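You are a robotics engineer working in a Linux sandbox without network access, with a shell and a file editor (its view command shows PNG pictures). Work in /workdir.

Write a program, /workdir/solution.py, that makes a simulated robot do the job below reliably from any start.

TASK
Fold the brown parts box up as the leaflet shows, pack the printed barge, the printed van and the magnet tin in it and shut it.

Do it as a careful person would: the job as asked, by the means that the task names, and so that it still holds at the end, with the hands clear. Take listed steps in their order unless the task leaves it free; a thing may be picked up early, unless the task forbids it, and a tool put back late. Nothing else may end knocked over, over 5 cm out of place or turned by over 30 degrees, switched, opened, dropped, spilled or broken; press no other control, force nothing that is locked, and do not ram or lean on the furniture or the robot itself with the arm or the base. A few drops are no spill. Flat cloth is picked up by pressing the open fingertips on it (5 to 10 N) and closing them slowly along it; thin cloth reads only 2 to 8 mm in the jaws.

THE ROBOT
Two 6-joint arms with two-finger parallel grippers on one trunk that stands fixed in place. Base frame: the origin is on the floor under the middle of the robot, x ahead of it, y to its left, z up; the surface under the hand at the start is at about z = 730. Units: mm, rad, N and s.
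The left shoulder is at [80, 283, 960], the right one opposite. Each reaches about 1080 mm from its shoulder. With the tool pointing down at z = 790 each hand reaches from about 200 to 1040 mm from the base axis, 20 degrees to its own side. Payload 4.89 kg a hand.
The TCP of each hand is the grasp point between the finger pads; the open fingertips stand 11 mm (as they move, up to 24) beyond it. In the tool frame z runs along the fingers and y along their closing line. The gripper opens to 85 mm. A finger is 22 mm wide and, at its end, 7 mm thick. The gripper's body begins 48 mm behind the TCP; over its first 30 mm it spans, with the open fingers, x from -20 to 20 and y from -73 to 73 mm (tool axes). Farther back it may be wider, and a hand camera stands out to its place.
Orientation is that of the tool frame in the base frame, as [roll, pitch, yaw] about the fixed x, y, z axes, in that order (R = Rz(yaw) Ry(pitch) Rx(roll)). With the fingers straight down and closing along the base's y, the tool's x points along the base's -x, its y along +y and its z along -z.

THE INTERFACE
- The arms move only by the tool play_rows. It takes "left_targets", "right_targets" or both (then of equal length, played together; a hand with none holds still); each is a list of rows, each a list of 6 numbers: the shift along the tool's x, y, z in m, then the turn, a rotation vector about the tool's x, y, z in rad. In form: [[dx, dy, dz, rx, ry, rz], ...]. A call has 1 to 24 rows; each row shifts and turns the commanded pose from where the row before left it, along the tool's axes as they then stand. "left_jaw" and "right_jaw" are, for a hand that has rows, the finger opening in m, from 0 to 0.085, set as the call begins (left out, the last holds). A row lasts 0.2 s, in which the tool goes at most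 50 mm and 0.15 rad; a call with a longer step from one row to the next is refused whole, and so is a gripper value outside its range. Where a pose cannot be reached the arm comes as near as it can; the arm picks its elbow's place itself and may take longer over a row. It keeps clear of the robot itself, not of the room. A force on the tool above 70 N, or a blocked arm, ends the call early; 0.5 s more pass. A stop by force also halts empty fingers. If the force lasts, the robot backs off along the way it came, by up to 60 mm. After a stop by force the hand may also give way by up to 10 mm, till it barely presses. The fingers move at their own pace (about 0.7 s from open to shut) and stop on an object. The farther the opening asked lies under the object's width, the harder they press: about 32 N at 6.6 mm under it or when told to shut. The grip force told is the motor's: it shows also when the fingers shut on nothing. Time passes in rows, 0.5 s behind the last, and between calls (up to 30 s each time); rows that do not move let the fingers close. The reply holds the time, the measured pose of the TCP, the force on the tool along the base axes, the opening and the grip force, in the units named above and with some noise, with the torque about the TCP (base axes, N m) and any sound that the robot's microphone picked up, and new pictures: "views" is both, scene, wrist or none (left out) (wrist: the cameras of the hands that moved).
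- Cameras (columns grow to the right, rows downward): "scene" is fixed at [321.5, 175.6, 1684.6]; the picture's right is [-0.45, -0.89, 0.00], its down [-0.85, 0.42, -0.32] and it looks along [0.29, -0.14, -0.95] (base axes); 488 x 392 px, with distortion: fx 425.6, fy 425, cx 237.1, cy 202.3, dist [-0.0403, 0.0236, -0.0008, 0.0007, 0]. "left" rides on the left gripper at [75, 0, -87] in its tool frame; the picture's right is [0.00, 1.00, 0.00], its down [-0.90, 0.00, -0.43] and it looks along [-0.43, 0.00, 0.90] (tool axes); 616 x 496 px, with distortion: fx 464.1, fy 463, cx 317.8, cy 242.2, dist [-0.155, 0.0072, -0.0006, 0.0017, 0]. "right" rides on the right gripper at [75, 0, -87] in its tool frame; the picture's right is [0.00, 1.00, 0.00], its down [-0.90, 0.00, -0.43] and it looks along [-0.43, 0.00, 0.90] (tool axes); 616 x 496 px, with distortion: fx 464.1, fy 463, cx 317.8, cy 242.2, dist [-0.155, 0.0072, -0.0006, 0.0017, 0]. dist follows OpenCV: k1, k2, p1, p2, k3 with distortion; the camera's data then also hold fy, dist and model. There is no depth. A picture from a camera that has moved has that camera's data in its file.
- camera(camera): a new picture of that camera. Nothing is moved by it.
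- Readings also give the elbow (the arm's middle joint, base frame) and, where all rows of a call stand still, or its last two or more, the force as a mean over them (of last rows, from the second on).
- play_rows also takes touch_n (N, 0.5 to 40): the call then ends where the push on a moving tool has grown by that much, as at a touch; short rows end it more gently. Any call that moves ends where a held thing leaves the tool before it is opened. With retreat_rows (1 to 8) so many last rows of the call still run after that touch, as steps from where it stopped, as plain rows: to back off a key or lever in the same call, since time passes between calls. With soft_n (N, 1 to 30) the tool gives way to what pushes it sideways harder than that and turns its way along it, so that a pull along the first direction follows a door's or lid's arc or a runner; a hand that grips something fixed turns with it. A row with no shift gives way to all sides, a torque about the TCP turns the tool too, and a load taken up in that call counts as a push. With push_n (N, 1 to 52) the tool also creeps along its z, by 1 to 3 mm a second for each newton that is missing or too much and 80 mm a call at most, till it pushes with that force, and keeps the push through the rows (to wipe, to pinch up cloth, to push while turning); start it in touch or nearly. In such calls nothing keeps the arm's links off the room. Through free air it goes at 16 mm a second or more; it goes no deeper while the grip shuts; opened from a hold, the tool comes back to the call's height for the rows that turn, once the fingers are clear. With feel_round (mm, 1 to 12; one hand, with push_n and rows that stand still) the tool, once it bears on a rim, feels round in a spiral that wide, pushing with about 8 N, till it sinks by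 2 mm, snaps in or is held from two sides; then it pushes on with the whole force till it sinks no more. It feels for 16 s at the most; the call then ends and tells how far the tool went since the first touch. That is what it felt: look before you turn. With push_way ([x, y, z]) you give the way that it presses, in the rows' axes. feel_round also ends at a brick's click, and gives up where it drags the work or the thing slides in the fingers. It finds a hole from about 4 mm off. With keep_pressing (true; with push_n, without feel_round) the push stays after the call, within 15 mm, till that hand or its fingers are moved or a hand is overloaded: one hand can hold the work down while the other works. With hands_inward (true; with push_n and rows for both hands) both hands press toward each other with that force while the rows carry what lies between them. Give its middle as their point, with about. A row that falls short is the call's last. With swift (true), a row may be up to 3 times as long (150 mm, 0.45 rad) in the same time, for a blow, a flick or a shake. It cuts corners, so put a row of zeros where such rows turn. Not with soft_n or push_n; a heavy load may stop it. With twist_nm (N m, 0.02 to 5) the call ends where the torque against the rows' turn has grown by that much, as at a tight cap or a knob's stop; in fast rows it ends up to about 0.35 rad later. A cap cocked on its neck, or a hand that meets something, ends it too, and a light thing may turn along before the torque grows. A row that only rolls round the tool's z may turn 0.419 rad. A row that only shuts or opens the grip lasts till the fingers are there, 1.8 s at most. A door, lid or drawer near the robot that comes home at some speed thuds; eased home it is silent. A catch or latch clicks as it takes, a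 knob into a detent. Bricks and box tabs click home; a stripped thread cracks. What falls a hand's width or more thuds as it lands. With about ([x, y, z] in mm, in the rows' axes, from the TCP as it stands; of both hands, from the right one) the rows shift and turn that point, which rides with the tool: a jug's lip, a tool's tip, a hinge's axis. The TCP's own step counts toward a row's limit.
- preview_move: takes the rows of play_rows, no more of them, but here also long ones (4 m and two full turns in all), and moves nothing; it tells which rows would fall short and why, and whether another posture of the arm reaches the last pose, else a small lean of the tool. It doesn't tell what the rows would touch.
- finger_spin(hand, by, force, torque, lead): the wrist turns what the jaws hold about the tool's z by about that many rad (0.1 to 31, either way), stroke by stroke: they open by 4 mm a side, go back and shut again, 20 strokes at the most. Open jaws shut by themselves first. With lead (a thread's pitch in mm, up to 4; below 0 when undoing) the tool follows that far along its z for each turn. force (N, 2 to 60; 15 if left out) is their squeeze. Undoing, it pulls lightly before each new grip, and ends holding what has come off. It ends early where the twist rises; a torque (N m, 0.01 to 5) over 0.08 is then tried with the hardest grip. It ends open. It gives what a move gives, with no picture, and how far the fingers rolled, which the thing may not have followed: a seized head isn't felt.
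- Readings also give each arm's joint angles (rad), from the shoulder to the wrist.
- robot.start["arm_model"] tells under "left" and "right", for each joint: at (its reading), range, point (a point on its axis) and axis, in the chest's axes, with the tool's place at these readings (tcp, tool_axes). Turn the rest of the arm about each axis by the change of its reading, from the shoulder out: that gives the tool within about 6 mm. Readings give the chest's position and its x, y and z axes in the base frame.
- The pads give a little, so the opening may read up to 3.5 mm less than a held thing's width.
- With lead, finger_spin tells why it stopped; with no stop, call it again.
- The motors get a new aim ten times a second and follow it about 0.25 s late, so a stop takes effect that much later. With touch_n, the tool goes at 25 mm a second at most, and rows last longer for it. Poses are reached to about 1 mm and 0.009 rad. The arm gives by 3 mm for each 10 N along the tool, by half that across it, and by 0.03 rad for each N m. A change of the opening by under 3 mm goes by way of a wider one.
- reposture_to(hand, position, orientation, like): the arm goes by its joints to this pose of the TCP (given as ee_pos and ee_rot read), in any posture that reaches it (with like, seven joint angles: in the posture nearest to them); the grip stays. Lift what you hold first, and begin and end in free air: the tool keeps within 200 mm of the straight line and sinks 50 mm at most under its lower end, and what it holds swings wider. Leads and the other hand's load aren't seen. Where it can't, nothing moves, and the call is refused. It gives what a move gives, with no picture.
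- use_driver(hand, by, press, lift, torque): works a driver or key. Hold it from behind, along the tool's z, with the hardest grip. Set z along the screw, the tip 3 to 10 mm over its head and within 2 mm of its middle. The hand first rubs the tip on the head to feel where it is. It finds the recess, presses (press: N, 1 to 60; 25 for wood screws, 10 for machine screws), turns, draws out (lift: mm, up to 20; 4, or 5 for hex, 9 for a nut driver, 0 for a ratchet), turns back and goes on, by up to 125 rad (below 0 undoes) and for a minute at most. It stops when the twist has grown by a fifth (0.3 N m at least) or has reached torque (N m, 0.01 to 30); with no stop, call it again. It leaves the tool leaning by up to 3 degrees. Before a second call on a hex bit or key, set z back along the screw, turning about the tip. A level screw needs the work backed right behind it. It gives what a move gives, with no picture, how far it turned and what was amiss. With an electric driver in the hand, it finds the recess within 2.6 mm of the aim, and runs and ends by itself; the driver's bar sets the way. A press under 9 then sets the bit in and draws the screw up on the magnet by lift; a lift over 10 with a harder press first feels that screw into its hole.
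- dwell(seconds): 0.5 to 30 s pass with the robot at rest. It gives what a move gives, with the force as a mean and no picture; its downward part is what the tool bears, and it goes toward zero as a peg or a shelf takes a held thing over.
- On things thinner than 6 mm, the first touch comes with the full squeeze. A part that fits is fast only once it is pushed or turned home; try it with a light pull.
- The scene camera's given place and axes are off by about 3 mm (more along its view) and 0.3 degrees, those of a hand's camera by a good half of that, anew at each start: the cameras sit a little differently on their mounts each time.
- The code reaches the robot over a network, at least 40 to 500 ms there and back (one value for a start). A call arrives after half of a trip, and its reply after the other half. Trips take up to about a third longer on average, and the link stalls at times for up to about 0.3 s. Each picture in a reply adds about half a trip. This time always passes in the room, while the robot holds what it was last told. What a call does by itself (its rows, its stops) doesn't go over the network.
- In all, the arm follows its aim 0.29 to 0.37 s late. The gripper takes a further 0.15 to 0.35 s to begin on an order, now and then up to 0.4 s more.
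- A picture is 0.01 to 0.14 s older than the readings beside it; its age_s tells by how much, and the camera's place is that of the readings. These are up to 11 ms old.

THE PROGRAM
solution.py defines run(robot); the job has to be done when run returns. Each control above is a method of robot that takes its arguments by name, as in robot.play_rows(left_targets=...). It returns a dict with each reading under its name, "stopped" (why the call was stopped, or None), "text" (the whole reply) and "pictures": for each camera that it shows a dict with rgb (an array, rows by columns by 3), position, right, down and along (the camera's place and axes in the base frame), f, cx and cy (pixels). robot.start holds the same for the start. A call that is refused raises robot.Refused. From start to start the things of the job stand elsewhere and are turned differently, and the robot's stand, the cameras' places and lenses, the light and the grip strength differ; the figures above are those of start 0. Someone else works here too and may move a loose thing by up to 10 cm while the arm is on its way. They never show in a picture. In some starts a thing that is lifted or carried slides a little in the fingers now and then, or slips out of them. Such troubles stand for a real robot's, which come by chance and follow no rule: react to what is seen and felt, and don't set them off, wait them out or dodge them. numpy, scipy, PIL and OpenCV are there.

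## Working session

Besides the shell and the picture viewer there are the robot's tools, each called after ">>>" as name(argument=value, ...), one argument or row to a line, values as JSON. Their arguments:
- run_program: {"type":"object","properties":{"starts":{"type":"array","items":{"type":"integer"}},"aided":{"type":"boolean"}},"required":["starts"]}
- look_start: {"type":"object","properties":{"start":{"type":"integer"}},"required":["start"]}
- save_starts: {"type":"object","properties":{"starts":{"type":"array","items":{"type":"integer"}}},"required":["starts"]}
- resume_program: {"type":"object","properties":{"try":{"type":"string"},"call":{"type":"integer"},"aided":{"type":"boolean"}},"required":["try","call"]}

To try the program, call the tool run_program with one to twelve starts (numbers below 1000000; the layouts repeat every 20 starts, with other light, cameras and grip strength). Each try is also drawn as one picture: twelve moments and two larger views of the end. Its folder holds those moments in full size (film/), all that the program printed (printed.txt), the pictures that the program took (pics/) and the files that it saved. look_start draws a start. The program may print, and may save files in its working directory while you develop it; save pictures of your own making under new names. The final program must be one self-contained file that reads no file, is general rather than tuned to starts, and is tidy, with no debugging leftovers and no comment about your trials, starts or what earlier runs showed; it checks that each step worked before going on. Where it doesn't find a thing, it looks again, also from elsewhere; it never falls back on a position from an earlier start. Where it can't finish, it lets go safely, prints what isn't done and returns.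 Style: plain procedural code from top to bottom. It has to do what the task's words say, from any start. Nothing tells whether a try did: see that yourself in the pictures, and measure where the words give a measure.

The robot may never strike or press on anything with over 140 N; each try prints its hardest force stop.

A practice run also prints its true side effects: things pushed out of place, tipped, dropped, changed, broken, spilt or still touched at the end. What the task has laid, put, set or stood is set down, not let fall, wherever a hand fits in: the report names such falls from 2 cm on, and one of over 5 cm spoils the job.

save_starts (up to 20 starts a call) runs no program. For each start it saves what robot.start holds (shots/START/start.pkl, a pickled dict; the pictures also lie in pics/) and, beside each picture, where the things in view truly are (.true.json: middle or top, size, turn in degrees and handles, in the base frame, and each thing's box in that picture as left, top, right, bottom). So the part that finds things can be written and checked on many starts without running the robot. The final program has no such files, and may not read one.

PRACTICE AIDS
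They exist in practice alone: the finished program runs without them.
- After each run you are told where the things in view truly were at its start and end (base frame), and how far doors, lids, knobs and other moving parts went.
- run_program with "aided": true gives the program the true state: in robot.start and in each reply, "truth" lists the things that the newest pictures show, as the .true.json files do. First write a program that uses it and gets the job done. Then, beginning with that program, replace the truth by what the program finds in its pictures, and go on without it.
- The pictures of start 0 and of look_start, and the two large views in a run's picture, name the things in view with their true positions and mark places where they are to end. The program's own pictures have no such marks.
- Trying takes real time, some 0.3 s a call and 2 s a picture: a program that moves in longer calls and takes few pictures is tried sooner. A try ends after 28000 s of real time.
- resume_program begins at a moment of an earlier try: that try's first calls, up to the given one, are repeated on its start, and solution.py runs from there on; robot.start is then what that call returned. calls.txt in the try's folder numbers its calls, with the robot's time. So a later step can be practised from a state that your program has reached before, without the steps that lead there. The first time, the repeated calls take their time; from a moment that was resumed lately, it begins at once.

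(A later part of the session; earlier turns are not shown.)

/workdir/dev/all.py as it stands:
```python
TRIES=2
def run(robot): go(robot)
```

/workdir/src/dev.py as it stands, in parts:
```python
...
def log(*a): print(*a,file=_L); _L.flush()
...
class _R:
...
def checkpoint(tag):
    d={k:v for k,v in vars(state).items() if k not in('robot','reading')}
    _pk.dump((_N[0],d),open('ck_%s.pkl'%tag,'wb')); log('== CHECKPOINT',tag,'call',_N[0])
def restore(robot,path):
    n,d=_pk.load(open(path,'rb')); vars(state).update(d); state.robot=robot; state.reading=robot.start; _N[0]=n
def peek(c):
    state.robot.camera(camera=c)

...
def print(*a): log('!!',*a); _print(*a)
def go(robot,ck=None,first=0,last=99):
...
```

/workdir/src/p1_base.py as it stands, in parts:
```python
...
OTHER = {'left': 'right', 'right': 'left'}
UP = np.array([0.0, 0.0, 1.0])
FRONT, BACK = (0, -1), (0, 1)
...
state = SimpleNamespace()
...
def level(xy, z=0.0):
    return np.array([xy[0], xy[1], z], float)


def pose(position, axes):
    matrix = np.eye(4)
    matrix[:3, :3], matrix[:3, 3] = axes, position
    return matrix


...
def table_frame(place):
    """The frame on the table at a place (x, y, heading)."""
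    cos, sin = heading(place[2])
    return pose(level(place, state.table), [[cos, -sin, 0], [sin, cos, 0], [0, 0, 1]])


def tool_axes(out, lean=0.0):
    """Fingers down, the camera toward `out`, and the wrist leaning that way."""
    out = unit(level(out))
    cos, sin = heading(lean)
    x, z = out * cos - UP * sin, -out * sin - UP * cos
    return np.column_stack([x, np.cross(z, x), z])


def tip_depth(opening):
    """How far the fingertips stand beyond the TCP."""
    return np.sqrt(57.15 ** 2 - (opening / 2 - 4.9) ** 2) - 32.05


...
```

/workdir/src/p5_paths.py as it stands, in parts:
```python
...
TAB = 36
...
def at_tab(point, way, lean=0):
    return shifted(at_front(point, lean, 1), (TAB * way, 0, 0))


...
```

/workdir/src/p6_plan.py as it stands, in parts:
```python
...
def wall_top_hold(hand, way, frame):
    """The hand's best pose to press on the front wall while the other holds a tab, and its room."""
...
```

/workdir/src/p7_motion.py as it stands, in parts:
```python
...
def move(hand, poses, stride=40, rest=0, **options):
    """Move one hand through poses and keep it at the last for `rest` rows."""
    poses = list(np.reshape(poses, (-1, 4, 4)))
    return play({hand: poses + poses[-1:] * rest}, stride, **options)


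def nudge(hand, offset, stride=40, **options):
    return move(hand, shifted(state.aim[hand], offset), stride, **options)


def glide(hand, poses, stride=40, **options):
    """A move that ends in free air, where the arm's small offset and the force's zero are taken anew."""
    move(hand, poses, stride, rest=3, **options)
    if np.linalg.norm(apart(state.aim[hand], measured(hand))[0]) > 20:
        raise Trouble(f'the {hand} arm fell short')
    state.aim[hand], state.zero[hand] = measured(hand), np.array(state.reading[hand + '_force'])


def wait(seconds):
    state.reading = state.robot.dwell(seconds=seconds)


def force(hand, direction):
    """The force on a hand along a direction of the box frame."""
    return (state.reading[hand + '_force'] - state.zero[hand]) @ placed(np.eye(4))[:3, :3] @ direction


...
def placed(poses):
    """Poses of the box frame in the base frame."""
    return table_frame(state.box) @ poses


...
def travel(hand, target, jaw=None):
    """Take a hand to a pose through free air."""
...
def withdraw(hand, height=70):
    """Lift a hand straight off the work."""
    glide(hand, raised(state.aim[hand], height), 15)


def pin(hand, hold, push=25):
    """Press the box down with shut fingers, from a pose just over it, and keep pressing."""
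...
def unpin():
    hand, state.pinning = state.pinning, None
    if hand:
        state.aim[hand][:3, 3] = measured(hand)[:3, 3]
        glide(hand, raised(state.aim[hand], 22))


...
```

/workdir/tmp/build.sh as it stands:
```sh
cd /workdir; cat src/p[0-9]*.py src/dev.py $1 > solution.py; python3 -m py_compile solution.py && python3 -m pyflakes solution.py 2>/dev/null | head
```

>>> run_program(
  starts=[1,20],
  aided=true,
)

```text
start 1: the program crashed; ended at 2 s after 1 calls; force stops 0; side effects: none; picture: runs/030_start1/film.png
truly, at the start (base frame, mm): brown parts box middle [558.0, -9.0, 731.0], turned -46.0 degrees; printed barge middle [360.0, 94.0, 739.0], turned 172.0 degrees; brown parts box inside top [559.0, -7.0, 733.0], turned -46.0 degrees; printed van middle [674.0, -198.0, 739.0], turned -97.0 degrees; magnet tin middle [844.0, -260.0, 738.0], turned -115.0 degrees; parts box leaflet middle [838.0, 245.0, 863.0], turned -44.0 degrees; brown parts box lid flap middle [729.0, 157.0, 731.0], turned to 0.0 degrees (shut 90.0, open 0.0); brown parts box left lid wing middle [613.0, 174.0, 731.0], turned to 0.0 degrees (shut 90.0, open 0.0); brown parts box lid middle [676.0, 105.0, 731.0], turned to -0.0 degrees (shut 90.0, open 0.0); brown parts box left back ear middle [546.0, 124.0, 731.0], turned to 0.0 degrees (shut 90.0, open 0.0); brown parts box right lid wing middle [742.0, 39.0, 731.0], turned to 0.0 degrees (shut 90.0, open 0.0); brown parts box back wall middle [619.0, 50.0, 731.0], turned to -0.0 degrees (shut 90.0, open 0.0); brown parts box right front ear middle [568.0, -144.0, 731.0], turned to -0.0 degrees (shut 90.0, open 0.0); brown parts box right back ear middle [690.0, -25.0, 731.0], turned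 to 0.0 degrees (shut 90.0, open 0.0); brown parts box left side middle [486.0, 66.0, 731.0], turned to 0.0 degrees (shut 90.0, open 0.0); brown parts box right side middle [630.0, -83.0, 731.0], turned to 0.0 degrees (shut 90.0, open 0.0)
truly, at the end (base frame, mm): brown parts box middle [558.0, -9.0, 731.0], turned -46.0 degrees; printed barge middle [360.0, 94.0, 739.0], turned 172.0 degrees; brown parts box inside top [559.0, -7.0, 733.0], turned -46.0 degrees; printed van middle [674.0, -198.0, 739.0], turned -97.0 degrees; magnet tin middle [844.0, -260.0, 738.0], turned -115.0 degrees; parts box leaflet middle [838.0, 245.0, 863.0], turned -44.0 degrees; brown parts box lid flap middle [729.0, 157.0, 731.0], turned to 0.0 degrees (shut 90.0, open 0.0); brown parts box left lid wing middle [613.0, 174.0, 731.0], turned to 0.0 degrees (shut 90.0, open 0.0); brown parts box lid middle [676.0, 105.0, 731.0], turned to -0.0 degrees (shut 90.0, open 0.0); brown parts box right front ear middle [568.0, -144.0, 731.0], turned to -0.0 degrees (shut 90.0, open 0.0); brown parts box left back ear middle [546.0, 124.0, 731.0], turned to 0.0 degrees (shut 90.0, open 0.0); brown parts box right lid wing middle [742.0, 39.0, 731.0], turned to 0.0 degrees (shut 90.0, open 0.0); brown parts box back wall middle [619.0, 50.0, 731.0], turned to -0.0 degrees (shut 90.0, open 0.0); brown parts box right side middle [630.0, -83.0, 731.0], turned to 0.0 degrees (shut 90.0, open 0.0); brown parts box inner wall middle [460.0, -103.0, 731.0], turned to 0.0 degrees (shut 90.0, open 0.0); brown parts box wall top middle [479.0, -85.0, 731.0], turned to -0.0 degrees (shut 90.0, open 0.0)
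truly, parts that move: brown parts box lid flap turns from 90 (shut) to 0 (open) degrees: 0 at the start, 0 to 0 on the way, 0 at the end; brown parts box left lid wing turns from 90 (shut) to 0 (open) degrees: 0 at the start, 0 to 0 on the way, 0 at the end; brown parts box lid turns from 90 (shut) to 0 (open) degrees: -0 at the start, -0 to -0 on the way, -0 at the end; brown parts box left back ear turns from 90 (shut) to 0 (open) degrees: 0 at the start, 0 to 0 on the way, 0 at the end; brown parts box right lid wing turns from 90 (shut) to 0 (open) degrees: 0 at the start, 0 to 0 on the way, 0 at the end; brown parts box back wall turns from 90 (shut) to 0 (open) degrees: -0 at the start, -0 to -0 on the way, -0 at the end; brown parts box right front ear turns from 90 (shut) to 0 (open) degrees: -0 at the start, -0 to -0 on the way, -0 at the end; brown parts box right back ear turns from 90 (shut) to 0 (open) degrees: 0 at the start, 0 to 0 on the way, 0 at the end
Traceback (most recent call last):
  File "solution.py", line 1633, in go
    persevere(*job[1:]); checkpoint('j%d'%i)
    ~~~~~~~~~^^^^^^^^^^
  File "solution.py", line 1530, in persevere
    return action(*arguments)
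  File "solution.py", line 1539, in find_everything
    locate_items(list(ITEMS), survey())
                              ~~~~~~^^
  File "solution.py", line 1034, in survey
    glide(hand, raised(state.aim[hand], max(0, state.table + 320 - state.aim[hand][2, 3])), jaw=0)
    ~~~~~^^^^^^^^^^^^^^^^^^^^^^^^^^^^^^^^^^^^^^^^^^^^^^^^^^^^^^^^^^^^^^^^^^^^^^^^^^^^^^^^^^^^^^^^^
  File "solution.py", line 799, in glide
    move(hand, poses, stride, rest=3, **options)
    ~~~~^^^^^^^^^^^^^^^^^^^^^^^^^^^^^^^^^^^^^^^^
  File "solution.py", line 790, in move
    return play({hand: poses + poses[-1:] * rest}, stride, **options)
  File "solution.py", line 770, in play
    state.reading = state.robot.play_rows(**arguments, **options)
                    ~~~~~~~~~~~~~~~~~~~~~^^^^^^^^^^^^^^^^^^^^^^^^
  File "solution.py", line 1599, in f
    log(_N[0],'%.0fs'%r['clock'],'<'.join(names[:3]),*['%s %s F%s op%.1f'%(h[0],carried(np.linalg.inv(B),r[h+'_ee_pos']),np.array(r[h+'_force'])@B[:3,:3],r[h+'_opening']) for h in hs],(r['stopped'] or '')[:110],*heard)
    ~~~^^^^^^^^^^^^^^^^^^^^^^^^^^^^^^^^^^^^^^^^^^^^^^^^^^^^^^^^^^^^^^^^^^^^^^^^^^^^^^^^^^^^^^^^^^^^^^^^^^^^^^^^^^^^^^^^^^^^^^^^^^^^^^^^^^^^^^^^^^^^^^^^^^^^^^^^^^^^^^^^^^^^^^^^^^^^^^^^^^^^^^^^^^^^^^^^^^^^^^^^^^^^^^^^^^^
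  File "solution.py", line 1576, in log
    def log(*a): print(*a,file=_L); _L.flush()
                 ~~~~~^^^^^^^^^^^^
TypeError: print() got an unexpected keyword argument 'file'

During handling of the above exception, another exception occurred:

Traceback (most recent call last):
  File "solution.py", line 1640, in run
    def run(robot): go(robot)
                    ~~^^^^^^^
  File "solution.py", line 1638, in go
    log(_tb.format_exc()); _print(_tb.format_exc()[-300:])
    ~~~^^^^^^^^^^^^^^^^^^
  File "solution.py", line 1576, in log
    def log(*a): print(*a,file=_L); _L.flush()
                 ~~~~~^^^^^^^^^^^^
TypeError: print() got an unexpected keyword argument 'file'

start 20: the program crashed; ended at 3 s after 1 calls; force stops 0; side effects: none; picture: runs/030_start20/film.png
truly, at the start (base frame, mm): brown parts box middle [587.0, 86.0, 731.0], turned -8.0 degrees; printed barge middle [462.0, 236.0, 739.0], turned 159.0 degrees; brown parts box inside top [587.0, 88.0, 733.0], turned -8.0 degrees; printed van middle [798.0, 150.0, 739.0], turned -70.0 degrees; magnet tin middle [707.0, -139.0, 738.0], turned -70.0 degrees; brown parts box inner wall middle [568.0, -48.0, 731.0], turned to -0.0 degrees (shut 90.0, open 0.0); brown parts box wall top middle [571.0, -23.0, 731.0], turned to -0.0 degrees (shut 90.0, open 0.0); brown parts box front wall middle [575.0, 3.0, 731.0], turned to -0.0 degrees (shut 90.0, open 0.0); brown parts box left front ear middle [472.0, 15.0, 731.0], turned to -0.0 degrees (shut 90.0, open 0.0); brown parts box right front ear middle [678.0, -15.0, 731.0], turned to -0.0 degrees (shut 90.0, open 0.0); brown parts box lid flap middle [621.0, 321.0, 731.0], turned to 0.0 degrees (shut 90.0,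 open 0.0); parts box leaflet middle [895.0, 313.0, 863.0], turned -49.0 degrees; brown parts box lid middle [611.0, 248.0, 731.0], turned to -0.0 degrees (shut 90.0, open 0.0); brown parts box left side middle [484.0, 101.0, 731.0], turned to -0.0 degrees (shut 90.0, open 0.0); brown parts box right lid wing middle [704.0, 237.0, 731.0], turned to 0.0 degrees (shut 90.0, open 0.0); brown parts box right side middle [690.0, 71.0, 731.0], turned to 0.0 degrees (shut 90.0, open 0.0)
truly, at the end (base frame, mm): brown parts box middle [587.0, 86.0, 731.0], turned -8.0 degrees; printed barge middle [462.0, 236.0, 739.0], turned 159.0 degrees; brown parts box inside top [587.0, 88.0, 733.0], turned -8.0 degrees; printed van middle [798.0, 150.0, 739.0], turned -70.0 degrees; magnet tin middle [707.0, -139.0, 738.0], turned -70.0 degrees; brown parts box inner wall middle [568.0, -48.0, 731.0], turned to -0.0 degrees (shut 90.0, open 0.0); brown parts box wall top middle [571.0, -23.0, 731.0], turned to -0.0 degrees (shut 90.0, open 0.0); brown parts box front wall middle [575.0, 3.0, 731.0], turned to -0.0 degrees (shut 90.0, open 0.0); brown parts box left front ear middle [472.0, 15.0, 731.0], turned to -0.0 degrees (shut 90.0, open 0.0); brown parts box right front ear middle [678.0, -15.0, 731.0], turned to -0.0 degrees (shut 90.0, open 0.0); brown parts box lid flap middle [621.0, 321.0, 731.0], turned to 0.0 degrees (shut 90.0, open 0.0); parts box leaflet middle [895.0, 313.0, 863.0], turned -49.0 degrees; brown parts box lid middle [611.0, 248.0, 731.0], turned to -0.0 degrees (shut 90.0, open 0.0); brown parts box left side middle [484.0, 101.0, 731.0], turned to -0.0 degrees (shut 90.0, open 0.0); brown parts box right lid wing middle [704.0, 237.0, 731.0], turned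 to 0.0 degrees (shut 90.0, open 0.0); brown parts box right side middle [690.0, 71.0, 731.0], turned to 0.0 degrees (shut 90.0, open 0.0)
truly, parts that move: brown parts box inner wall turns from 90 (shut) to 0 (open) degrees: -0 at the start, -0 to -0 on the way, -0 at the end; brown parts box wall top turns from 90 (shut) to 0 (open) degrees: -0 at the start, -0 to -0 on the way, -0 at the end; brown parts box front wall turns from 90 (shut) to 0 (open) degrees: -0 at the start, -0 to -0 on the way, -0 at the end; brown parts box left front ear turns from 90 (shut) to 0 (open) degrees: -0 at the start, -0 to -0 on the way, -0 at the end; brown parts box right front ear turns from 90 (shut) to 0 (open) degrees: -0 at the start, -0 to -0 on the way, -0 at the end; brown parts box lid flap turns from 90 (shut) to 0 (open) degrees: 0 at the start, 0 to 0 on the way, 0 at the end; brown parts box lid turns from 90 (shut) to 0 (open) degrees: -0 at the start, -0 to -0 on the way, -0 at the end; brown parts box left side turns from 90 (shut) to 0 (open) degrees: -0 at the start, -0 to -0 on the way, -0 at the end
Traceback (most recent call last):
  File "solution.py", line 1633, in go
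    persevere(*job[1:]); checkpoint('j%d'%i)
    ~~~~~~~~~^^^^^^^^^^
  File "solution.py", line 1530, in persevere
    return action(*arguments)
  File "solution.py", line 1539, in find_everything
    locate_items(list(ITEMS), survey())
                              ~~~~~~^^
  File "solution.py", line 1034, in survey
    glide(hand, raised(state.aim[hand], max(0, state.table + 320 - state.aim[hand][2, 3])), jaw=0)
    ~~~~~^^^^^^^^^^^^^^^^^^^^^^^^^^^^^^^^^^^^^^^^^^^^^^^^^^^^^^^^^^^^^^^^^^^^^^^^^^^^^^^^^^^^^^^^^
  File "solution.py", line 799, in glide
    move(hand, poses, stride, rest=3, **options)
    ~~~~^^^^^^^^^^^^^^^^^^^^^^^^^^^^^^^^^^^^^^^^
  File "solution.py", line 790, in move
    return play({hand: poses + poses[-1:] * rest}, stride, **options)
  File "solution.py", line 770, in play
    state.reading = state.robot.play_rows(**arguments, **options)
                    ~~~~~~~~~~~~~~~~~~~~~^^^^^^^^^^^^^^^^^^^^^^^^
  File "solution.py", line 1599, in f
    log(_N[0],'%.0fs'%r['clock'],'<'.join(names[:3]),*['%s %s F%s op%.1f'%(h[0],carried(np.linalg.inv(B),r[h+'_ee_pos']),np.array(r[h+'_force'])@B[:3,:3],r[h+'_opening']) for h in hs],(r['stopped'] or '')[:110],*heard)
    ~~~^^^^^^^^^^^^^^^^^^^^^^^^^^^^^^^^^^^^^^^^^^^^^^^^^^^^^^^^^^^^^^^^^^^^^^^^^^^^^^^^^^^^^^^^^^^^^^^^^^^^^^^^^^^^^^^^^^^^^^^^^^^^^^^^^^^^^^^^^^^^^^^^^^^^^^^^^^^^^^^^^^^^^^^^^^^^^^^^^^^^^^^^^^^^^^^^^^^^^^^^^^^^^^^^^^^
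  File "solution.py", line 1576, in log
    def log(*a): print(*a,file=_L); _L.flush()
                 ~~~~~^^^^^^^^^^^^
TypeError: print() got an unexpected keyword argument 'file'

During handling of the above exception, another exception occurred:

Traceback (most recent call last):
  File "solution.py", line 1640, in run
    def run(robot): go(robot)
                    ~~^^^^^^^
  File "solution.py", line 1638, in go
    log(_tb.format_exc()); _print(_tb.format_exc()[-300:])
    ~~~^^^^^^^^^^^^^^^^^^
  File "solution.py", line 1576, in log
    def log(*a): print(*a,file=_L); _L.flush()
                 ~~~~~^^^^^^^^^^^^
TypeError: print() got an unexpected keyword argument 'file'
```

```bash
cd /workdir && sed -i "s/def log(\*a): print(\*a,file=_L); _L.flush()/def log(*a): _L.write(' '.join(map(str,a))+'\\\\n'); _L.flush()/" src/dev.py && grep -n "def log" src/dev.py && sh tmp/build.sh dev/all.py
```

```text
5:def log(*a): _L.write(' '.join(map(str,a))+'\n'); _L.flush()
```

>>> run_program(
  starts=[1,20],
  aided=true,
)

```text
start 1: the program ran to its end; ended at 458 s after 177 calls; force stops 1, the hardest at 75 N; side effects: none; picture: runs/031_start1/film.png
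truly, at the start (base frame, mm): brown parts box middle [558.0, -9.0, 731.0], turned -46.0 degrees; printed barge middle [360.0, 94.0, 739.0], turned 172.0 degrees; brown parts box inside top [559.0, -7.0, 733.0], turned -46.0 degrees; printed van middle [674.0, -198.0, 739.0], turned -97.0 degrees; magnet tin middle [844.0, -260.0, 738.0], turned -115.0 degrees; parts box leaflet middle [838.0, 245.0, 863.0], turned -44.0 degrees; brown parts box lid flap middle [729.0, 157.0, 731.0], turned to 0.0 degrees (shut 90.0, open 0.0); brown parts box left lid wing middle [613.0, 174.0, 731.0], turned to 0.0 degrees (shut 90.0, open 0.0); brown parts box lid middle [676.0, 105.0, 731.0], turned to -0.0 degrees (shut 90.0, open 0.0); brown parts box left back ear middle [546.0, 124.0, 731.0], turned to 0.0 degrees (shut 90.0, open 0.0); brown parts box right lid wing middle [742.0, 39.0, 731.0], turned to 0.0 degrees (shut 90.0, open 0.0); brown parts box back wall middle [619.0, 50.0, 731.0], turned to -0.0 degrees (shut 90.0, open 0.0); brown parts box right front ear middle [568.0, -144.0, 731.0], turned to -0.0 degrees (shut 90.0, open 0.0); brown parts box right back ear middle [690.0, -25.0, 731.0], turned to 0.0 degrees (shut 90.0, open 0.0); brown parts box left side middle [486.0, 66.0, 731.0], turned to 0.0 degrees (shut 90.0, open 0.0); brown parts box right side middle [630.0, -83.0, 731.0], turned to 0.0 degrees (shut 90.0, open 0.0)
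truly, at the end (base frame, mm): brown parts box middle [561.0, -24.0, 731.0], turned -55.0 degrees; printed barge middle [419.0, 169.0, 739.0], turned -164.0 degrees; brown parts box inside top [563.0, -23.0, 733.0], turned -55.0 degrees; printed van middle [674.0, -198.0, 739.0], turned -97.0 degrees; magnet tin middle [844.0, -260.0, 738.0], turned -115.0 degrees; brown parts box left back ear middle [574.0, 56.0, 756.0], turned to 93.7 degrees (shut 90.0, open 0.0); brown parts box inner wall middle [507.0, -63.0, 779.0], turned to 75.2 degrees (shut 90.0, open 0.0); brown parts box left side middle [513.0, 43.0, 754.0], turned to 85.5 degrees (shut 90.0, open 0.0); brown parts box wall top middle [489.0, -76.0, 771.0], turned to 40.2 degrees (shut 90.0, open 0.0); brown parts box right front ear middle [545.0, -103.0, 756.0], turned to 88.9 degrees (shut 90.0, open 0.0); brown parts box back wall middle [630.0, 24.0, 732.0], turned to 0.0 degrees (shut 90.0, open 0.0); brown parts box right side middle [610.0, -92.0, 754.0], turned to 85.6 degrees (shut 90.0, open 0.0); brown parts box right back ear middle [643.0, -38.0, 756.0], turned to 89.2 degrees (shut 90.0, open 0.0); brown parts box front wall middle [500.0, -68.0, 749.0], turned to 52.4 degrees (shut 90.0, open 0.0); brown parts box left front ear middle [482.0, -13.0, 756.0], turned to 90.4 degrees (shut 90.0, open 0.0); brown parts box lid middle [695.0, 70.0, 732.0], turned to -0.0 degrees (shut 90.0, open 0.0)
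truly, parts that move: brown parts box lid flap turns from 90 (shut) to 0 (open) degrees: 0 at the start, 0 to 0 on the way, -0 at the end; brown parts box left lid wing turns from 90 (shut) to 0 (open) degrees: 0 at the start, 0 to 0 on the way, 0 at the end; brown parts box lid turns from 90 (shut) to 0 (open) degrees: -0 at the start, -0.1 to -0 on the way, -0 at the end; brown parts box left back ear turns from 90 (shut) to 0 (open) degrees: 0 at the start, -24 to 171.4 on the way, 93.7 at the end; brown parts box right lid wing turns from 90 (shut) to 0 (open) degrees: 0 at the start, 0 to 0 on the way, 0 at the end; brown parts box back wall turns from 90 (shut) to 0 (open) degrees: -0 at the start, -0.1 to 0.3 on the way, 0 at the end; brown parts box right front ear turns from 90 (shut) to 0 (open) degrees: -0 at the start, -24.1 to 163.2 on the way, 88.9 at the end; brown parts box right back ear turns from 90 (shut) to 0 (open) degrees: 0 at the start, -24.1 to 163.9 on the way, 89.2 at the end
fold_front: the tabs did not lock
fold_front: stopped in row 3 (right hand): the force on the tool passed its limit at 75 N (the readings are from after the stop); the commanded pose is now the measured one
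and: poses + poses[-1:] * rest}, stride, **options)
  File "solution.py", line 781, in play
    raise Trouble(stopped)
<run_path>.Trouble: stopped in row 3 (right hand): the force on the tool passed its limit at 75 N (the readings are from after the stop); the commanded pose is now the measured one

start 20: the program ran to its end; ended at 524 s after 190 calls; force stops 1, the hardest at 74 N; side effects: none; picture: runs/031_start20/film.png
truly, at the start (base frame, mm): brown parts box middle [587.0, 86.0, 731.0], turned -8.0 degrees; printed barge middle [462.0, 236.0, 739.0], turned 159.0 degrees; brown parts box inside top [587.0, 88.0, 733.0], turned -8.0 degrees; printed van middle [798.0, 150.0, 739.0], turned -70.0 degrees; magnet tin middle [707.0, -139.0, 738.0], turned -70.0 degrees; brown parts box inner wall middle [568.0, -48.0, 731.0], turned to -0.0 degrees (shut 90.0, open 0.0); brown parts box wall top middle [571.0, -23.0, 731.0], turned to -0.0 degrees (shut 90.0, open 0.0); brown parts box front wall middle [575.0, 3.0, 731.0], turned to -0.0 degrees (shut 90.0, open 0.0); brown parts box left front ear middle [472.0, 15.0, 731.0], turned to -0.0 degrees (shut 90.0, open 0.0); brown parts box right front ear middle [678.0, -15.0, 731.0], turned to -0.0 degrees (shut 90.0, open 0.0); brown parts box lid flap middle [621.0, 321.0, 731.0], turned to 0.0 degrees (shut 90.0, open 0.0); parts box leaflet middle [895.0, 313.0, 863.0], turned -49.0 degrees; brown parts box lid middle [611.0, 248.0, 731.0], turned to -0.0 degrees (shut 90.0, open 0.0); brown parts box left side middle [484.0, 101.0, 731.0], turned to -0.0 degrees (shut 90.0, open 0.0); brown parts box right lid wing middle [704.0, 237.0, 731.0], turned to 0.0 degrees (shut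 90.0, open 0.0); brown parts box right side middle [690.0, 71.0, 731.0], turned to 0.0 degrees (shut 90.0, open 0.0)
truly, at the end (base frame, mm): brown parts box middle [601.0, 73.0, 731.0], turned -18.0 degrees; printed barge middle [381.0, 177.0, 739.0], turned 156.0 degrees; brown parts box inside top [602.0, 75.0, 733.0], turned -18.0 degrees; printed van middle [798.0, 150.0, 739.0], turned -70.0 degrees; magnet tin middle [707.0, -139.0, 738.0], turned -70.0 degrees; brown parts box left back ear middle [564.0, 146.0, 756.0], turned to 91.0 degrees (shut 90.0, open 0.0); brown parts box inner wall middle [581.0, 9.0, 779.0], turned to 75.5 degrees (shut 90.0, open 0.0); brown parts box left side middle [522.0, 98.0, 754.0], turned to 85.9 degrees (shut 90.0, open 0.0); brown parts box right front ear middle [636.0, 2.0, 756.0], turned to 92.1 degrees (shut 90.0, open 0.0); brown parts box wall top middle [574.0, -12.0, 771.0], turned to 39.9 degrees (shut 90.0, open 0.0); brown parts box back wall middle [627.0, 153.0, 732.0], turned to 0.0 degrees (shut 90.0, open 0.0); brown parts box right side middle [681.0, 48.0, 754.0], turned to 85.0 degrees (shut 90.0, open 0.0); brown parts box right back ear middle [674.0, 111.0, 756.0], turned to 90.3 degrees (shut 90.0, open 0.0); brown parts box front wall middle [578.0, 1.0, 749.0], turned to 52.3 degrees (shut 90.0, open 0.0); brown parts box left front ear middle [532.0, 35.0, 756.0], turned to 91.1 degrees (shut 90.0, open 0.0); brown parts box left lid wing middle [562.0, 259.0, 732.0], turned to 0.0 degrees (shut 90.0, open 0.0)
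truly, parts that move: brown parts box inner wall turns from 90 (shut) to 0 (open) degrees: -0 at the start, -0 to 129.8 on the way, 75.5 at the end; brown parts box wall top turns from 90 (shut) to 0 (open) degrees: -0 at the start, -0 to 77.1 on the way, 39.9 at the end; brown parts box front wall turns from 90 (shut) to 0 (open) degrees: -0 at the start, -0.2 to 90.6 on the way, 52.3 at the end; brown parts box left front ear turns from 90 (shut) to 0 (open) degrees: -0 at the start, -25.2 to 165.7 on the way, 91.1 at the end; brown parts box right front ear turns from 90 (shut) to 0 (open) degrees: -0 at the start, -20.9 to 167.4 on the way, 92.1 at the end; brown parts box lid flap turns from 90 (shut) to 0 (open) degrees: 0 at the start, 0 to 0 on the way, 0 at the end; brown parts box lid turns from 90 (shut) to 0 (open) degrees: -0 at the start, -0.5 to -0 on the way, -0.1 at the end; brown parts box left side turns from 90 (shut) to 0 (open) degrees: -0 at the start, -0 to 145.1 on the way, 85.9 at the end
fold_front: the tabs did not lock
fold_front: stopped in row 5 (right hand): the force on the tool passed its limit at 74 N (the readings are from after the stop); the commanded pose is now the measured one
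and: poses + poses[-1:] * rest}, stride, **options)
  File "solution.py", line 781, in play
    raise Trouble(stopped)
<run_path>.Trouble: stopped in row 5 (right hand): the force on the tool passed its limit at 74 N (the readings are from after the stop); the commanded pose is now the measured one
```

```bash
cd /workdir; cat > tmp/L.sh <<'EOF'
# L.sh RUN [from] [to] [pattern-to-drop] : log of a run, CAM lines joined to the call before
R=$(ls -d /workdir/runs/$1* | tail -1)
awk -v a=${2:-0} -v b=${3:-99999} '$1 ~ /^[0-9]+$/ {n=$1} n>=a && n<=b' $R/log.txt | sed -E 's/ +/ /g; s/stopped in row ([0-9]+).*force on the tool changed.*/TOUCH/; s/stopped in row [0-9]+ .*left the tool.*/LEFT/; s/ op0\.[0-9]//; s/(CAM [a-z]+) [a-z_]*[<_][a-z_<]*/\1/' | sed -E "s/${DROP:-XXX}//g" | grep -v -E "${4:-glide<(travel|withdraw|unpin|survey)}" | awk '{ if ($2=="CAM") {$1="";$2="";$3=""; printf " |%s", $0} else printf "\n%s", $0 } END{print ""}' | sed -E 's/ +/ /g; s/ [0-9]+s / /; s/<[a-z_]+<[a-z_]+ / /' | cut -c1-190
EOF
grep -n CHECK runs/031_start1/log.txt; DROP='(l|r)be=[0-9-]+ ?' sh tmp/L.sh 031_start1 40 175 | grep -v -E "^ (fit|SEE|ITEMS)|lift|touch"
```

```text
30:== CHECKPOINT j0 call 16
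80:== CHECKPOINT j1 call 59
128:== CHECKPOINT j2 call 101
162:== CHECKPOINT standing call 132

40 fold_side r [ 51.4 -36.6 39.5] F[-1.7 -0.7 0.5] 
41 fold_side r [ 60.5 -26.8 38.8] F[-0.3 -0. -0.6] | rfe=163 rs=77
43 fold_side r [ 57.1 -80.7 38. ] F[-0.1 -0.4 -0.1] 
44 glide r [ 55.7 -80.4 93.3] F[-0.1 -0.2 -0.1] | rfe=89 rs=77
46 glide<fold_side r [128.6 74.9 94.6] F[ 0.9 -0.2 0.1] 
47 fold_side r [52. 35.9 40.1] F[-0.6 0.6 1. ] 
48 fold_side r [60.9 26. 40.6] F[-0.7 0.3 -0.5] | rfe=89 rs=78
50 fold_side r [56.7 80.6 39.7] F[ 0.1 0.4 -0.8] 
51 glide r [56.5 80.3 94. ] F[ 1.3 0.7 -0.6] | rfe=89 rs=78
53 glide r [ 56.7 79.5 144.3] F[ 0.3 0.5 -0.1] 
54 glide l [-30.8 -1.7 39.9] F[ 0.5 -0.3 0.2] 
55 glide l [-29.7 -2.6 99. ] F[0.2 0.8 0. ] 
56 glide l [-523.6 165.2 322.6] F[ 0.2 1.2 -0.9] 
57 glide r [ 8. 70.9 269.5] F[-0.1 -0. 0.7] 
58 glide r [ 8.1 70.9 269.6] F[ 0.4 -0.1 -0.1] | rfe=89 rs=78
== CHECKPOINT j1 call 59
60 glide r [ 49.8 8.5 112.2] F[ 0.9 -0.3 0.1] 
61 glide r [55.5 0.7 92.9] F[-0.8 -0.1 -0.3] 
62 pin r [29.8 0. 34.4] F[ 0.1 0. -0.4] 
63 pin r [29.9 0.1 28.3] F[-3.7 -6.6 26.9] 
64 glide l [-88. 39.1 230. ] F[0.2 0.6 0.5] | rfe=89 rs=78
66 glide l [-143.9 0.4 91.8] F[-0.8 0.1 0.3] 
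67 glide l [-141.8 -0.2 32.1] F[ 0. -0.6 0.2] 
74 glide l [-146.8 -0.1 49.4] F[-1.6 -0. 0.3] 
75 fold_over<fold_side l [-75.3 -0.2 44.6] F[-2.2 0.7 1.7] 
76 fold_over<fold_side l [-71.6 -0.3 40.7] F[-8.9 1.8 7.4] 
77 wait l [-70.8 -0.2 39.8] F[-7.4 0.7 6.5] r [34. 2.5 28.4] F[ 2.8 -2. 23.4] op0.0 
78 fold_over<fold_side l [-127. -0.6 43.1] F[0.1 0.3 0.3] 
79 glide l [-126. 0.2 113.1] F[-0.5 -1.1 0.4] | lfe=-10 ls=85 rfe=89 rs=78
81 glide<fold_side l [-128.5 -74.7 94.3] F[ 0.1 -0.1 0.1] 
82 fold_side l [-51.3 -36.6 39.9] F[ 0.6 -0.3 -1. ] 
83 fold_side l [-59.8 -27.1 39.9] F[1.4 1. 0.2] | lfe=165 ls=77 rfe=89 rs=78
85 fold_side l [-55.7 -81.6 39. ] F[-0.9 -0.5 -0.5] 
86 glide l [-56.4 -81.8 94.4] F[ 0.9 0.1 -0.5] | lfe=90 ls=77 rfe=89 rs=78
88 glide<fold_side l [-125.8 75.7 95.1] F[-0.4 -0.1 -0.1] 
89 fold_side l [-53.1 36.4 38.7] F[-0.3 0.4 -0.2] 
90 fold_side l [-62.1 26. 38. ] F[ 1.1 0. -0.5] | lfe=90 ls=79 rfe=89 rs=78
92 fold_side l [-58.8 80.2 38.2] F[-0. 0.6 0.9] 
93 glide l [-57.9 80.7 93.8] F[0.9 0.6 0.1] | lfe=90 ls=78 rfe=89 rs=78
95 glide l [-57.4 80. 142.1] F[ 0.1 -0.6 -0.9] 
96 glide r [30.2 1.4 40.3] F[-0.9 -0.9 0.3] 
97 glide r [30.2 1.3 99.8] F[ 0.6 -0.8 0.2] 
98 glide l [-523.7 163.9 318.1] F[ 0.2 -0.5 -0.6] 
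99 glide r [ 10.2 65.8 256.7] F[-0.6 0.1 -0.2] 
100 glide r [ 7.8 70.5 269.3] F[ 0.5 0.4 -1. ] | lfe=90 ls=78 rfe=89 rs=78
== CHECKPOINT j2 call 101
102 glide r [ 163.6 -507.3 322.2] F[ 0.5 -0.2 -0.3] 
103 glide l [-34. 50.2 91.7] F[0.4 0.1 0. ] 
104 pin l [-9. 35. 35.9] F[-0.4 0.8 -0.9] 
105 pin l [-9.2 35. 28.4] F[-4.7 -3.5 23.3] 
106 glide r [ 0.6 -102.5 230.4] F[0.2 0.2 0.1] | lfe=90 ls=78 rfe=89 rs=78
108 glide r [ 36. -171.7 93.2] F[ 0.1 -0.3 0.2] 
109 glide r [ 36.2 -176. 30.2] F[-0.9 0.6 -0.6] 
115 glide r [ 35.9 -173.7 53.2] F[-0.4 -0. -0.3] 
116 fold_front r [ 36.2 -73.5 100.1] F[-0.5 -1.1 1.9] 
117 fold_front r [ 37. -45.1 87.3] F[-0.7 0.1 3.2] | fw=73 iw=63 lfe=90 ls=78 rfe=89 rs=78 wt=27
119 fold_front r [ 36.8 -38.1 79.4] F[1.1 0.1 5.2] | fw=79 iw=71 lfe=92 ls=79 rfe=94 rs=78 wt=27
121 fold_front r [ 36.8 -36.9 75.8] F[ 0.1 1.3 13.2] | fw=80 iw=77 lfe=93 ls=81 rfe=95 rs=82 wt=27
123 fold_front r [ 36.7 -35.9 67.3] F[-0.1 1.8 9.6] | fw=83 iw=103 lfe=89 ls=88 rfe=89 rs=88 wt=29
125 fold_front r [ 36.4 -31.5 59.9] F[0.3 1.9 5.8] | fw=86 iw=113 lfe=89 ls=89 rfe=89 rs=89 wt=28
127 fold_front r [ 36.7 -28.7 52.2] F[0.5 2.6 3.7] | fw=88 iw=121 lfe=89 ls=89 rfe=89 rs=89 wt=26
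129 fold_front r [ 35.8 -31.1 42.5] F[0.5 3.3 3.8] | fw=90 iw=132 lfe=90 ls=89 rfe=90 rs=89 wt=27
131 fold_front r [ 35.9 -33.3 26.4] F[-2. 4.4 13.3] | fw=91 iw=128 lfe=90 ls=90 rfe=90 rs=90 wt=40
== CHECKPOINT standing call 132
133 glide l [-10.2 35.7 39.5] F[ 0.2 -0.4 -1. ] 
134 glide l [-9.4 35.5 99.8] F[-0.2 0.5 -0.6] 
135 glide l [-100.4 -57. 137.6] F[-0. 0.8 0.2] 
136 pin<fold_front l [-67.6 -58. 84.5] F[-0.3 0.1 1.1] 
137 pin<fold_front l [-67.6 -58.3 76.8] F[-2.8 -0.5 22. ] | fw=91 iw=127 lfe=90 ls=90 rfe=90 rs=90 wt=41
139 fold_front r [ 35.9 -36.2 31.2] F[-0.3 2.3 0. ] | fw=89 iw=96 lfe=90 ls=88 rfe=90 rs=88 wt=75
141 fold_front r [ 36.8 -39.4 30.9] F[ 1.8 4.1 -0.4] | fw=89 iw=96 lfe=90 ls=88 rfe=90 rs=88 wt=75
143 fold_front r [ 36.9 -42. 31. ] F[2.4 4.1 0. ] | fw=89 iw=96 lfe=90 ls=88 rfe=90 rs=88 wt=75
145 fold_front r [ 37.1 -45.4 31.1] F[ 0.7 4.5 -0.1] | fw=89 iw=96 lfe=90 ls=88 rfe=90 rs=88 wt=75
147 fold_front r [ 37. -47.8 31.1] F[0.1 5. 0.3] | fw=89 iw=96 lfe=90 ls=88 rfe=90 rs=88 wt=75
149 fold_front r [ 37. -50.6 30.9] F[-1. 5.1 -0.5] | fw=89 iw=96 lfe=90 ls=88 rfe=90 rs=88 wt=75
151 fold_front r [ 36.3 -27.6 33.6] F[-0.1 -0.4 0.3] | fw=90 iw=96 lfe=90 ls=88 rfe=90 rs=88 wt=74
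153 glide l [-67.1 -58.2 82.4] F[-0.1 0.4 0.7] 
154 glide<fold_front l [-99.1 -57.4 121.8] F[ 0.4 -1.3 -0.1] 
155 glide r [ 36.2 -28.2 102.2] F[-0. 0.4 -0.6] 
156 glide l [-525.8 157.6 321. ] F[-0.7 1.1 0.2] 
157 glide r [ 8.2 71.8 271.2] F[-0.6 0.4 -1.2] | iw=75 lfe=88 ls=86 rfe=88 rs=86 wt=42
!! fold_front: the tabs did not lock
159 glide r [ 224.9 -472.5 321.3] F[ 0.2 0.7 -0.6] | 
161 glide r [ 4.7 71.9 270.6] F[0.9 0. 0. ] | fw=52 iw=75 lfe=88 ls=86 rfe=88 rs=86 wt=42
 PLACE [557.7 -27.4 304.9] [0. 0. 0.] 0s
163 glide r [ 228.3 -461.9 318.4] F[ 0.5 -0.5 -0.2] 
164 glide l [-34.2 48.5 91.8] F[-0.6 0.3 0.6] 
165 pin l [-10.4 36.8 33.6] F[ 0.7 -0.1 0.4] 
166 pin l [-10.2 37.2 28.4] F[-2.5 -5.2 24.7] 
167 glide r [ -0.1 -101. 229.2] F[-0.7 0. 0.4] | fw=52 iw=75 lfe=88 ls=86 rfe=88 rs=86 wt=42
169 glide r [ 36.6 -102.7 95.6] F[-0.2 0.8 -0.8] 
170 fold_front r [ 35.7 -29.9 69.5] F[ -0.3 -16.8 44.2] | fw=62 iw=87 lfe=117 ls=92 rfe=117 rs=92 wt=36
172 fold_front r [ 35.9 -29.4 69.3] F[ -3.2 -12.2 64.8] | fw=62 iw=85 lfe=117 ls=92 rfe=117 rs=92 wt=37
174 fold_front r [ 36.7 -27.4 70.1] F[1. 0.3 7.4] stopped in row 3 (right hand): the force on the tool passed its limit at 75 N (the readings are from after the
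!! fold_front: stopped in row 3 (right hand): the force on the tool passed its limit at 75 N (the readings are from after the stop); the commanded pose is now the measured one
175 glide<let_go r [ 36.3 -28.4 157.5] F[ 0.7 -0.5 0.3] 
```

```bash
cd /workdir && grep -n CHECK runs/031_start20/log.txt | tail -1; cat > dev/f5.py <<'EOF'
def run(robot):
    robot=_R(robot); restore(robot,'/workdir/runs/031_start1/ck_standing.pkl'); other=state.pinning; hand=OTHER[other]
    way=int(np.sign((np.linalg.inv(table_frame(state.box))@state.aim[hand])[0,3]))
    try:
        move(hand, placed(at_tab((-16, 7), way)), 3, rest=2); peek(hand)
        reach=-9
        for _ in range(5):
            move(hand, placed(at_tab((reach, 7), way, -3)), 2, rest=4); peek(hand)
            f=force(hand, level(BACK))
            if f>8.5: break
            reach+=np.clip((10-f)/2,1,3)
        nudge(hand,-UP*13,3,rest=3); peek(hand)
        unpin(); withdraw(other,60); peek(hand)
        pin(other, placed(wall_top_hold(other, way, table_frame(state.box))[0]), 30); peek(hand)
        wait(2); peek(hand)
        move(other, state.aim[other], rest=2, push_n=45, push_way=(-state.aim[other][2, :3]).tolist(), keep_pressing=True); peek(hand)
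        nudge(hand,UP*11,3,rest=3); peek(hand)
        move(hand, placed(at_tab((-24, 9), way)), 4, rest=2); peek(hand)
        unpin(); peek(hand)
    except Exception:
        log(_tb.format_exc()); print(_tb.format_exc()[-300:])
EOF
sh tmp/build.sh dev/f5.py
```

```text
179:== CHECKPOINT standing call 145
```

>>> resume_program(
  try="031_start1",
  call=132,
  aided=true,
)

```text
start 1: the program ran to its end; ended at 382 s after 23 calls; force stops 0; side effects: order box roll is still touched; order box inner is still touched; picture: runs/032_start1/film.png
truly, at the start (base frame, mm): brown parts box middle [558.0, -9.0, 731.0], turned -46.0 degrees; printed barge middle [360.0, 94.0, 739.0], turned 172.0 degrees; brown parts box inside top [559.0, -7.0, 733.0], turned -46.0 degrees; printed van middle [674.0, -198.0, 739.0], turned -97.0 degrees; magnet tin middle [844.0, -260.0, 738.0], turned -115.0 degrees; parts box leaflet middle [838.0, 245.0, 863.0], turned -44.0 degrees; brown parts box lid flap middle [729.0, 157.0, 731.0], turned to 0.0 degrees (shut 90.0, open 0.0); brown parts box left lid wing middle [613.0, 174.0, 731.0], turned to 0.0 degrees (shut 90.0, open 0.0); brown parts box lid middle [676.0, 105.0, 731.0], turned to -0.0 degrees (shut 90.0, open 0.0); brown parts box left back ear middle [546.0, 124.0, 731.0], turned to 0.0 degrees (shut 90.0, open 0.0); brown parts box right lid wing middle [742.0, 39.0, 731.0], turned to 0.0 degrees (shut 90.0, open 0.0); brown parts box back wall middle [619.0, 50.0, 731.0], turned to -0.0 degrees (shut 90.0, open 0.0); brown parts box right front ear middle [568.0, -144.0, 731.0], turned to -0.0 degrees (shut 90.0, open 0.0); brown parts box right back ear middle [690.0, -25.0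, 731.0], turned to 0.0 degrees (shut 90.0, open 0.0); brown parts box left side middle [486.0, 66.0, 731.0], turned to 0.0 degrees (shut 90.0, open 0.0); brown parts box right side middle [630.0, -83.0, 731.0], turned to 0.0 degrees (shut 90.0, open 0.0)
truly, at the end (base frame, mm): brown parts box middle [562.0, -10.0, 731.0], turned -47.0 degrees; printed barge middle [419.0, 169.0, 739.0], turned -164.0 degrees; brown parts box inside top [563.0, -9.0, 733.0], turned -47.0 degrees; printed van middle [674.0, -198.0, 739.0], turned -97.0 degrees; magnet tin middle [844.0, -260.0, 738.0], turned -115.0 degrees; brown parts box right front ear middle [556.0, -89.0, 755.0], turned to 89.6 degrees (shut 90.0, open 0.0); brown parts box inner wall middle [527.0, -43.0, 759.0], turned to 99.0 degrees (shut 90.0, open 0.0); brown parts box wall top middle [519.0, -50.0, 778.0], turned to 60.2 degrees (shut 90.0, open 0.0); brown parts box front wall middle [517.0, -52.0, 754.0], turned to 89.8 degrees (shut 90.0, open 0.0); brown parts box right side middle [618.0, -71.0, 754.0], turned to 87.8 degrees (shut 90.0, open 0.0); brown parts box left side middle [506.0, 50.0, 754.0], turned to 87.8 degrees (shut 90.0, open 0.0); brown parts box right back ear middle [644.0, -12.0, 755.0], turned to 89.3 degrees (shut 90.0, open 0.0); brown parts box back wall middle [624.0, 47.0, 732.0], turned to 0.0 degrees (shut 90.0, open 0.0); brown parts box lid middle [682.0, 101.0, 732.0], turned to -0.1 degrees (shut 90.0, open 0.0); brown parts box right lid wing middle [747.0, 34.0, 732.0], turned to -0.0 degrees (shut 90.0, open 0.0); brown parts box left lid wing middle [620.0, 171.0, 732.0], turned to -0.0 degrees (shut 90.0, open 0.0)
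truly, parts that move: brown parts box lid flap turns from 90 (shut) to 0 (open) degrees: 0 at the start, 0 to 0 on the way, -0 at the end; brown parts box left lid wing turns from 90 (shut) to 0 (open) degrees: 0 at the start, 0 to 0 on the way, -0 at the end; brown parts box lid turns from 90 (shut) to 0 (open) degrees: -0 at the start, -0.2 to -0 on the way, -0.1 at the end; brown parts box left back ear turns from 90 (shut) to 0 (open) degrees: 0 at the start, -24 to 171.4 on the way, 93.7 at the end; brown parts box right lid wing turns from 90 (shut) to 0 (open) degrees: 0 at the start, 0 to 0 on the way, -0 at the end; brown parts box back wall turns from 90 (shut) to 0 (open) degrees: -0 at the start, -0 to 0.2 on the way, 0 at the end; brown parts box right front ear turns from 90 (shut) to 0 (open) degrees: -0 at the start, -24.1 to 163.2 on the way, 89.6 at the end; brown parts box right back ear turns from 90 (shut) to 0 (open) degrees: 0 at the start, -24.1 to 163.9 on the way, 89.3 at the end
```

```bash
cd /workdir; DROP='(l|r)(b|f)e=[0-9-]+ ?' sh tmp/L.sh 032 0 999 XXX
```

```text
133 r [ 36. -34.5 29.5] F[-0.3 7.3 -3.2] | fw=91 iw=128 ls=90 rs=90 wt=41
135 r [ 35.1 -40.4 29.1] F[-2. 9.2 -2.7] | fw=91 iw=125 ls=90 rs=90 wt=51
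137 r [ 36.3 -40.9 26.6] F[-1.5 -1.5 20. ] | fw=91 iw=123 ls=90 rs=90 wt=54
139 glide<unpin l [-9.3 35.4 40.1] F[-0.4 0.9 0.4] 
140 glide<withdraw l [ -8.6 34.6 100.9] F[-0.4 -0.3 0.2] | fw=91 iw=123 ls=90 rs=90 wt=54
142 glide l [-100.2 -56.4 137. ] F[-0.4 -0.1 -0.1] 
143 pin l [-66.2 -59.5 85.1] F[ 0.7 0.2 -1.2] 
144 pin l [-66.5 -59. 74.8] F[-1.6 0.3 17.8] | fw=90 iw=116 ls=88 rs=88 wt=61
146 wait l [-66.6 -59. 73.8] F[-2.3 0.1 29.3] r [ 36.5 -40.6 26.5] F[-0.4 0.6 20.3] op0.1 | fw=90 iw=108 ls=88 rs=88 wt=70
148 l [-66.8 -59. 73.5] F[-3.6 -1. 43.1] | fw=90 iw=108 ls=88 rs=88 wt=70
150 r [ 35.5 -41.1 28. ] F[ 1.4 5.2 -2. ] | fw=90 iw=107 ls=88 rs=88 wt=70
152 r [ 35.5 -29. 32.6] F[ 0.1 -0.1 0.5] | fw=90 iw=107 ls=88 rs=88 wt=70
154 glide<unpin l [-66. -58.2 76.2] F[-0.7 -0.9 1.6] | fw=90 iw=99 ls=88 rs=88 wt=60
```

```bash
cd /workdir && cat > dev/f5.py <<'EOF'
def astride(way,height,opening): return pose((TAB*way,-58.3,height+tip_depth(opening)),tool_axes((way,0)))
def run(robot):
    robot=_R(robot); restore(robot,'/workdir/runs/031_start1/ck_standing.pkl'); other=state.pinning; hand=OTHER[other]
    way=int(np.sign((np.linalg.inv(table_frame(state.box))@state.aim[hand])[0,3]))
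    try:
        move(hand, placed(np.array([at_tab((-16, 7), way),at_tab((-9, 7), way, -3)])), 3, rest=2); peek(hand)
        nudge(hand,-UP*13,3,rest=3); peek(hand)
        unpin(); withdraw(other,60)
        pin(other, placed(wall_top_hold(other, way, table_frame(state.box))[0]), 30); wait(2); peek(hand)
        move(hand, placed(np.array([at_tab((-13, 6), way),at_tab((-22, 9), way)])), 3)
        withdraw(hand,75); peek(hand)
        travel(hand,placed(astride(way,80,30)),jaw=30); peek(hand)
        glide(hand,placed(astride(way,7,10)),10); peek(hand)
        for j in (14,8,0,20):
            move(hand,state.aim[hand],rest=5,jaw=j); peek(hand)
        withdraw(hand)
        unpin(); peek(hand)
    except Exception:
        log(_tb.format_exc()); print(_tb.format_exc()[-300:])
EOF
sh tmp/build.sh dev/f5.py
```

```text
(no output)
```

>>> resume_program(
  try="031_start1",
  call=132,
  aided=true,
)

```text
start 1: the program ran to its end; ended at 401 s after 29 calls; force stops 0; side effects: none; picture: runs/033_start1/film.png
truly, at the start (base frame, mm): brown parts box middle [558.0, -9.0, 731.0], turned -46.0 degrees; printed barge middle [360.0, 94.0, 739.0], turned 172.0 degrees; brown parts box inside top [559.0, -7.0, 733.0], turned -46.0 degrees; printed van middle [674.0, -198.0, 739.0], turned -97.0 degrees; magnet tin middle [844.0, -260.0, 738.0], turned -115.0 degrees; parts box leaflet middle [838.0, 245.0, 863.0], turned -44.0 degrees; brown parts box lid flap middle [729.0, 157.0, 731.0], turned to 0.0 degrees (shut 90.0, open 0.0); brown parts box left lid wing middle [613.0, 174.0, 731.0], turned to 0.0 degrees (shut 90.0, open 0.0); brown parts box lid middle [676.0, 105.0, 731.0], turned to -0.0 degrees (shut 90.0, open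 0.0); brown parts box left back ear middle [546.0, 124.0, 731.0], turned to 0.0 degrees (shut 90.0, open 0.0); brown parts box right lid wing middle [742.0, 39.0, 731.0], turned to 0.0 degrees (shut 90.0, open 0.0); brown parts box back wall middle [619.0, 50.0, 731.0], turned to -0.0 degrees (shut 90.0, open 0.0); brown parts box right front ear middle [568.0, -144.0, 731.0], turned to -0.0 degrees (shut 90.0, open 0.0); brown parts box right back ear middle [690.0, -25.0, 731.0], turned to 0.0 degrees (shut 90.0, open 0.0); brown parts box left side middle [486.0, 66.0, 731.0], turned to 0.0 degrees (shut 90.0, open 0.0); brown parts box right side middle [630.0, -83.0, 731.0], turned to 0.0 degrees (shut 90.0, open 0.0)
truly, at the end (base frame, mm): brown parts box middle [562.0, -9.0, 732.0], turned -46.0 degrees; printed barge middle [419.0, 169.0, 739.0], turned -164.0 degrees; brown parts box inside top [563.0, -8.0, 733.0], turned -46.0 degrees; printed van middle [674.0, -198.0, 739.0], turned -97.0 degrees; magnet tin middle [844.0, -260.0, 738.0], turned -115.0 degrees; brown parts box wall top middle [520.0, -50.0, 777.0], turned to 86.2 degrees (shut 90.0, open 0.0); brown parts box right front ear middle [557.0, -88.0, 754.0], turned to 89.6 degrees (shut 90.0, open 0.0); brown parts box left side middle [505.0, 50.0, 754.0], turned to 89.1 degrees (shut 90.0, open 0.0); brown parts box inner wall middle [523.0, -47.0, 755.0], turned to 92.9 degrees (shut 90.0, open 0.0); brown parts box front wall middle [517.0, -52.0, 754.0], turned to 89.3 degrees (shut 90.0, open 0.0); brown parts box right side middle [619.0, -68.0, 754.0], turned to 89.1 degrees (shut 90.0, open 0.0); brown parts box left back ear middle [564.0, 71.0, 754.0], turned to 93.7 degrees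 (shut 90.0, open 0.0); brown parts box right back ear middle [643.0, -9.0, 754.0], turned to 89.2 degrees (shut 90.0, open 0.0); brown parts box back wall middle [623.0, 49.0, 732.0], turned to -0.1 degrees (shut 90.0, open 0.0); brown parts box left lid wing middle [617.0, 173.0, 732.0], turned to 0.0 degrees (shut 90.0, open 0.0); brown parts box lid middle [680.0, 104.0, 732.0], turned to 0.1 degrees (shut 90.0, open 0.0)
truly, parts that move: brown parts box lid flap turns from 90 (shut) to 0 (open) degrees: 0 at the start, 0 to 0 on the way, 0 at the end; brown parts box left lid wing turns from 90 (shut) to 0 (open) degrees: 0 at the start, 0 to 0 on the way, 0 at the end; brown parts box lid turns from 90 (shut) to 0 (open) degrees: -0 at the start, -0.2 to 0.1 on the way, 0.1 at the end; brown parts box left back ear turns from 90 (shut) to 0 (open) degrees: 0 at the start, 0 to 93.8 on the way, 93.7 at the end; brown parts box right lid wing turns from 90 (shut) to 0 (open) degrees: 0 at the start, 0 to 0 on the way, -0 at the end; brown parts box back wall turns from 90 (shut) to 0 (open) degrees: -0 at the start, -0.4 to 0.2 on the way, -0.1 at the end; brown parts box right front ear turns from 90 (shut) to 0 (open) degrees: -0 at the start, -0 to 90 on the way, 89.6 at the end; brown parts box right back ear turns from 90 (shut) to 0 (open) degrees: 0 at the start, 0 to 89.3 on the way, 89.2 at the end
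```

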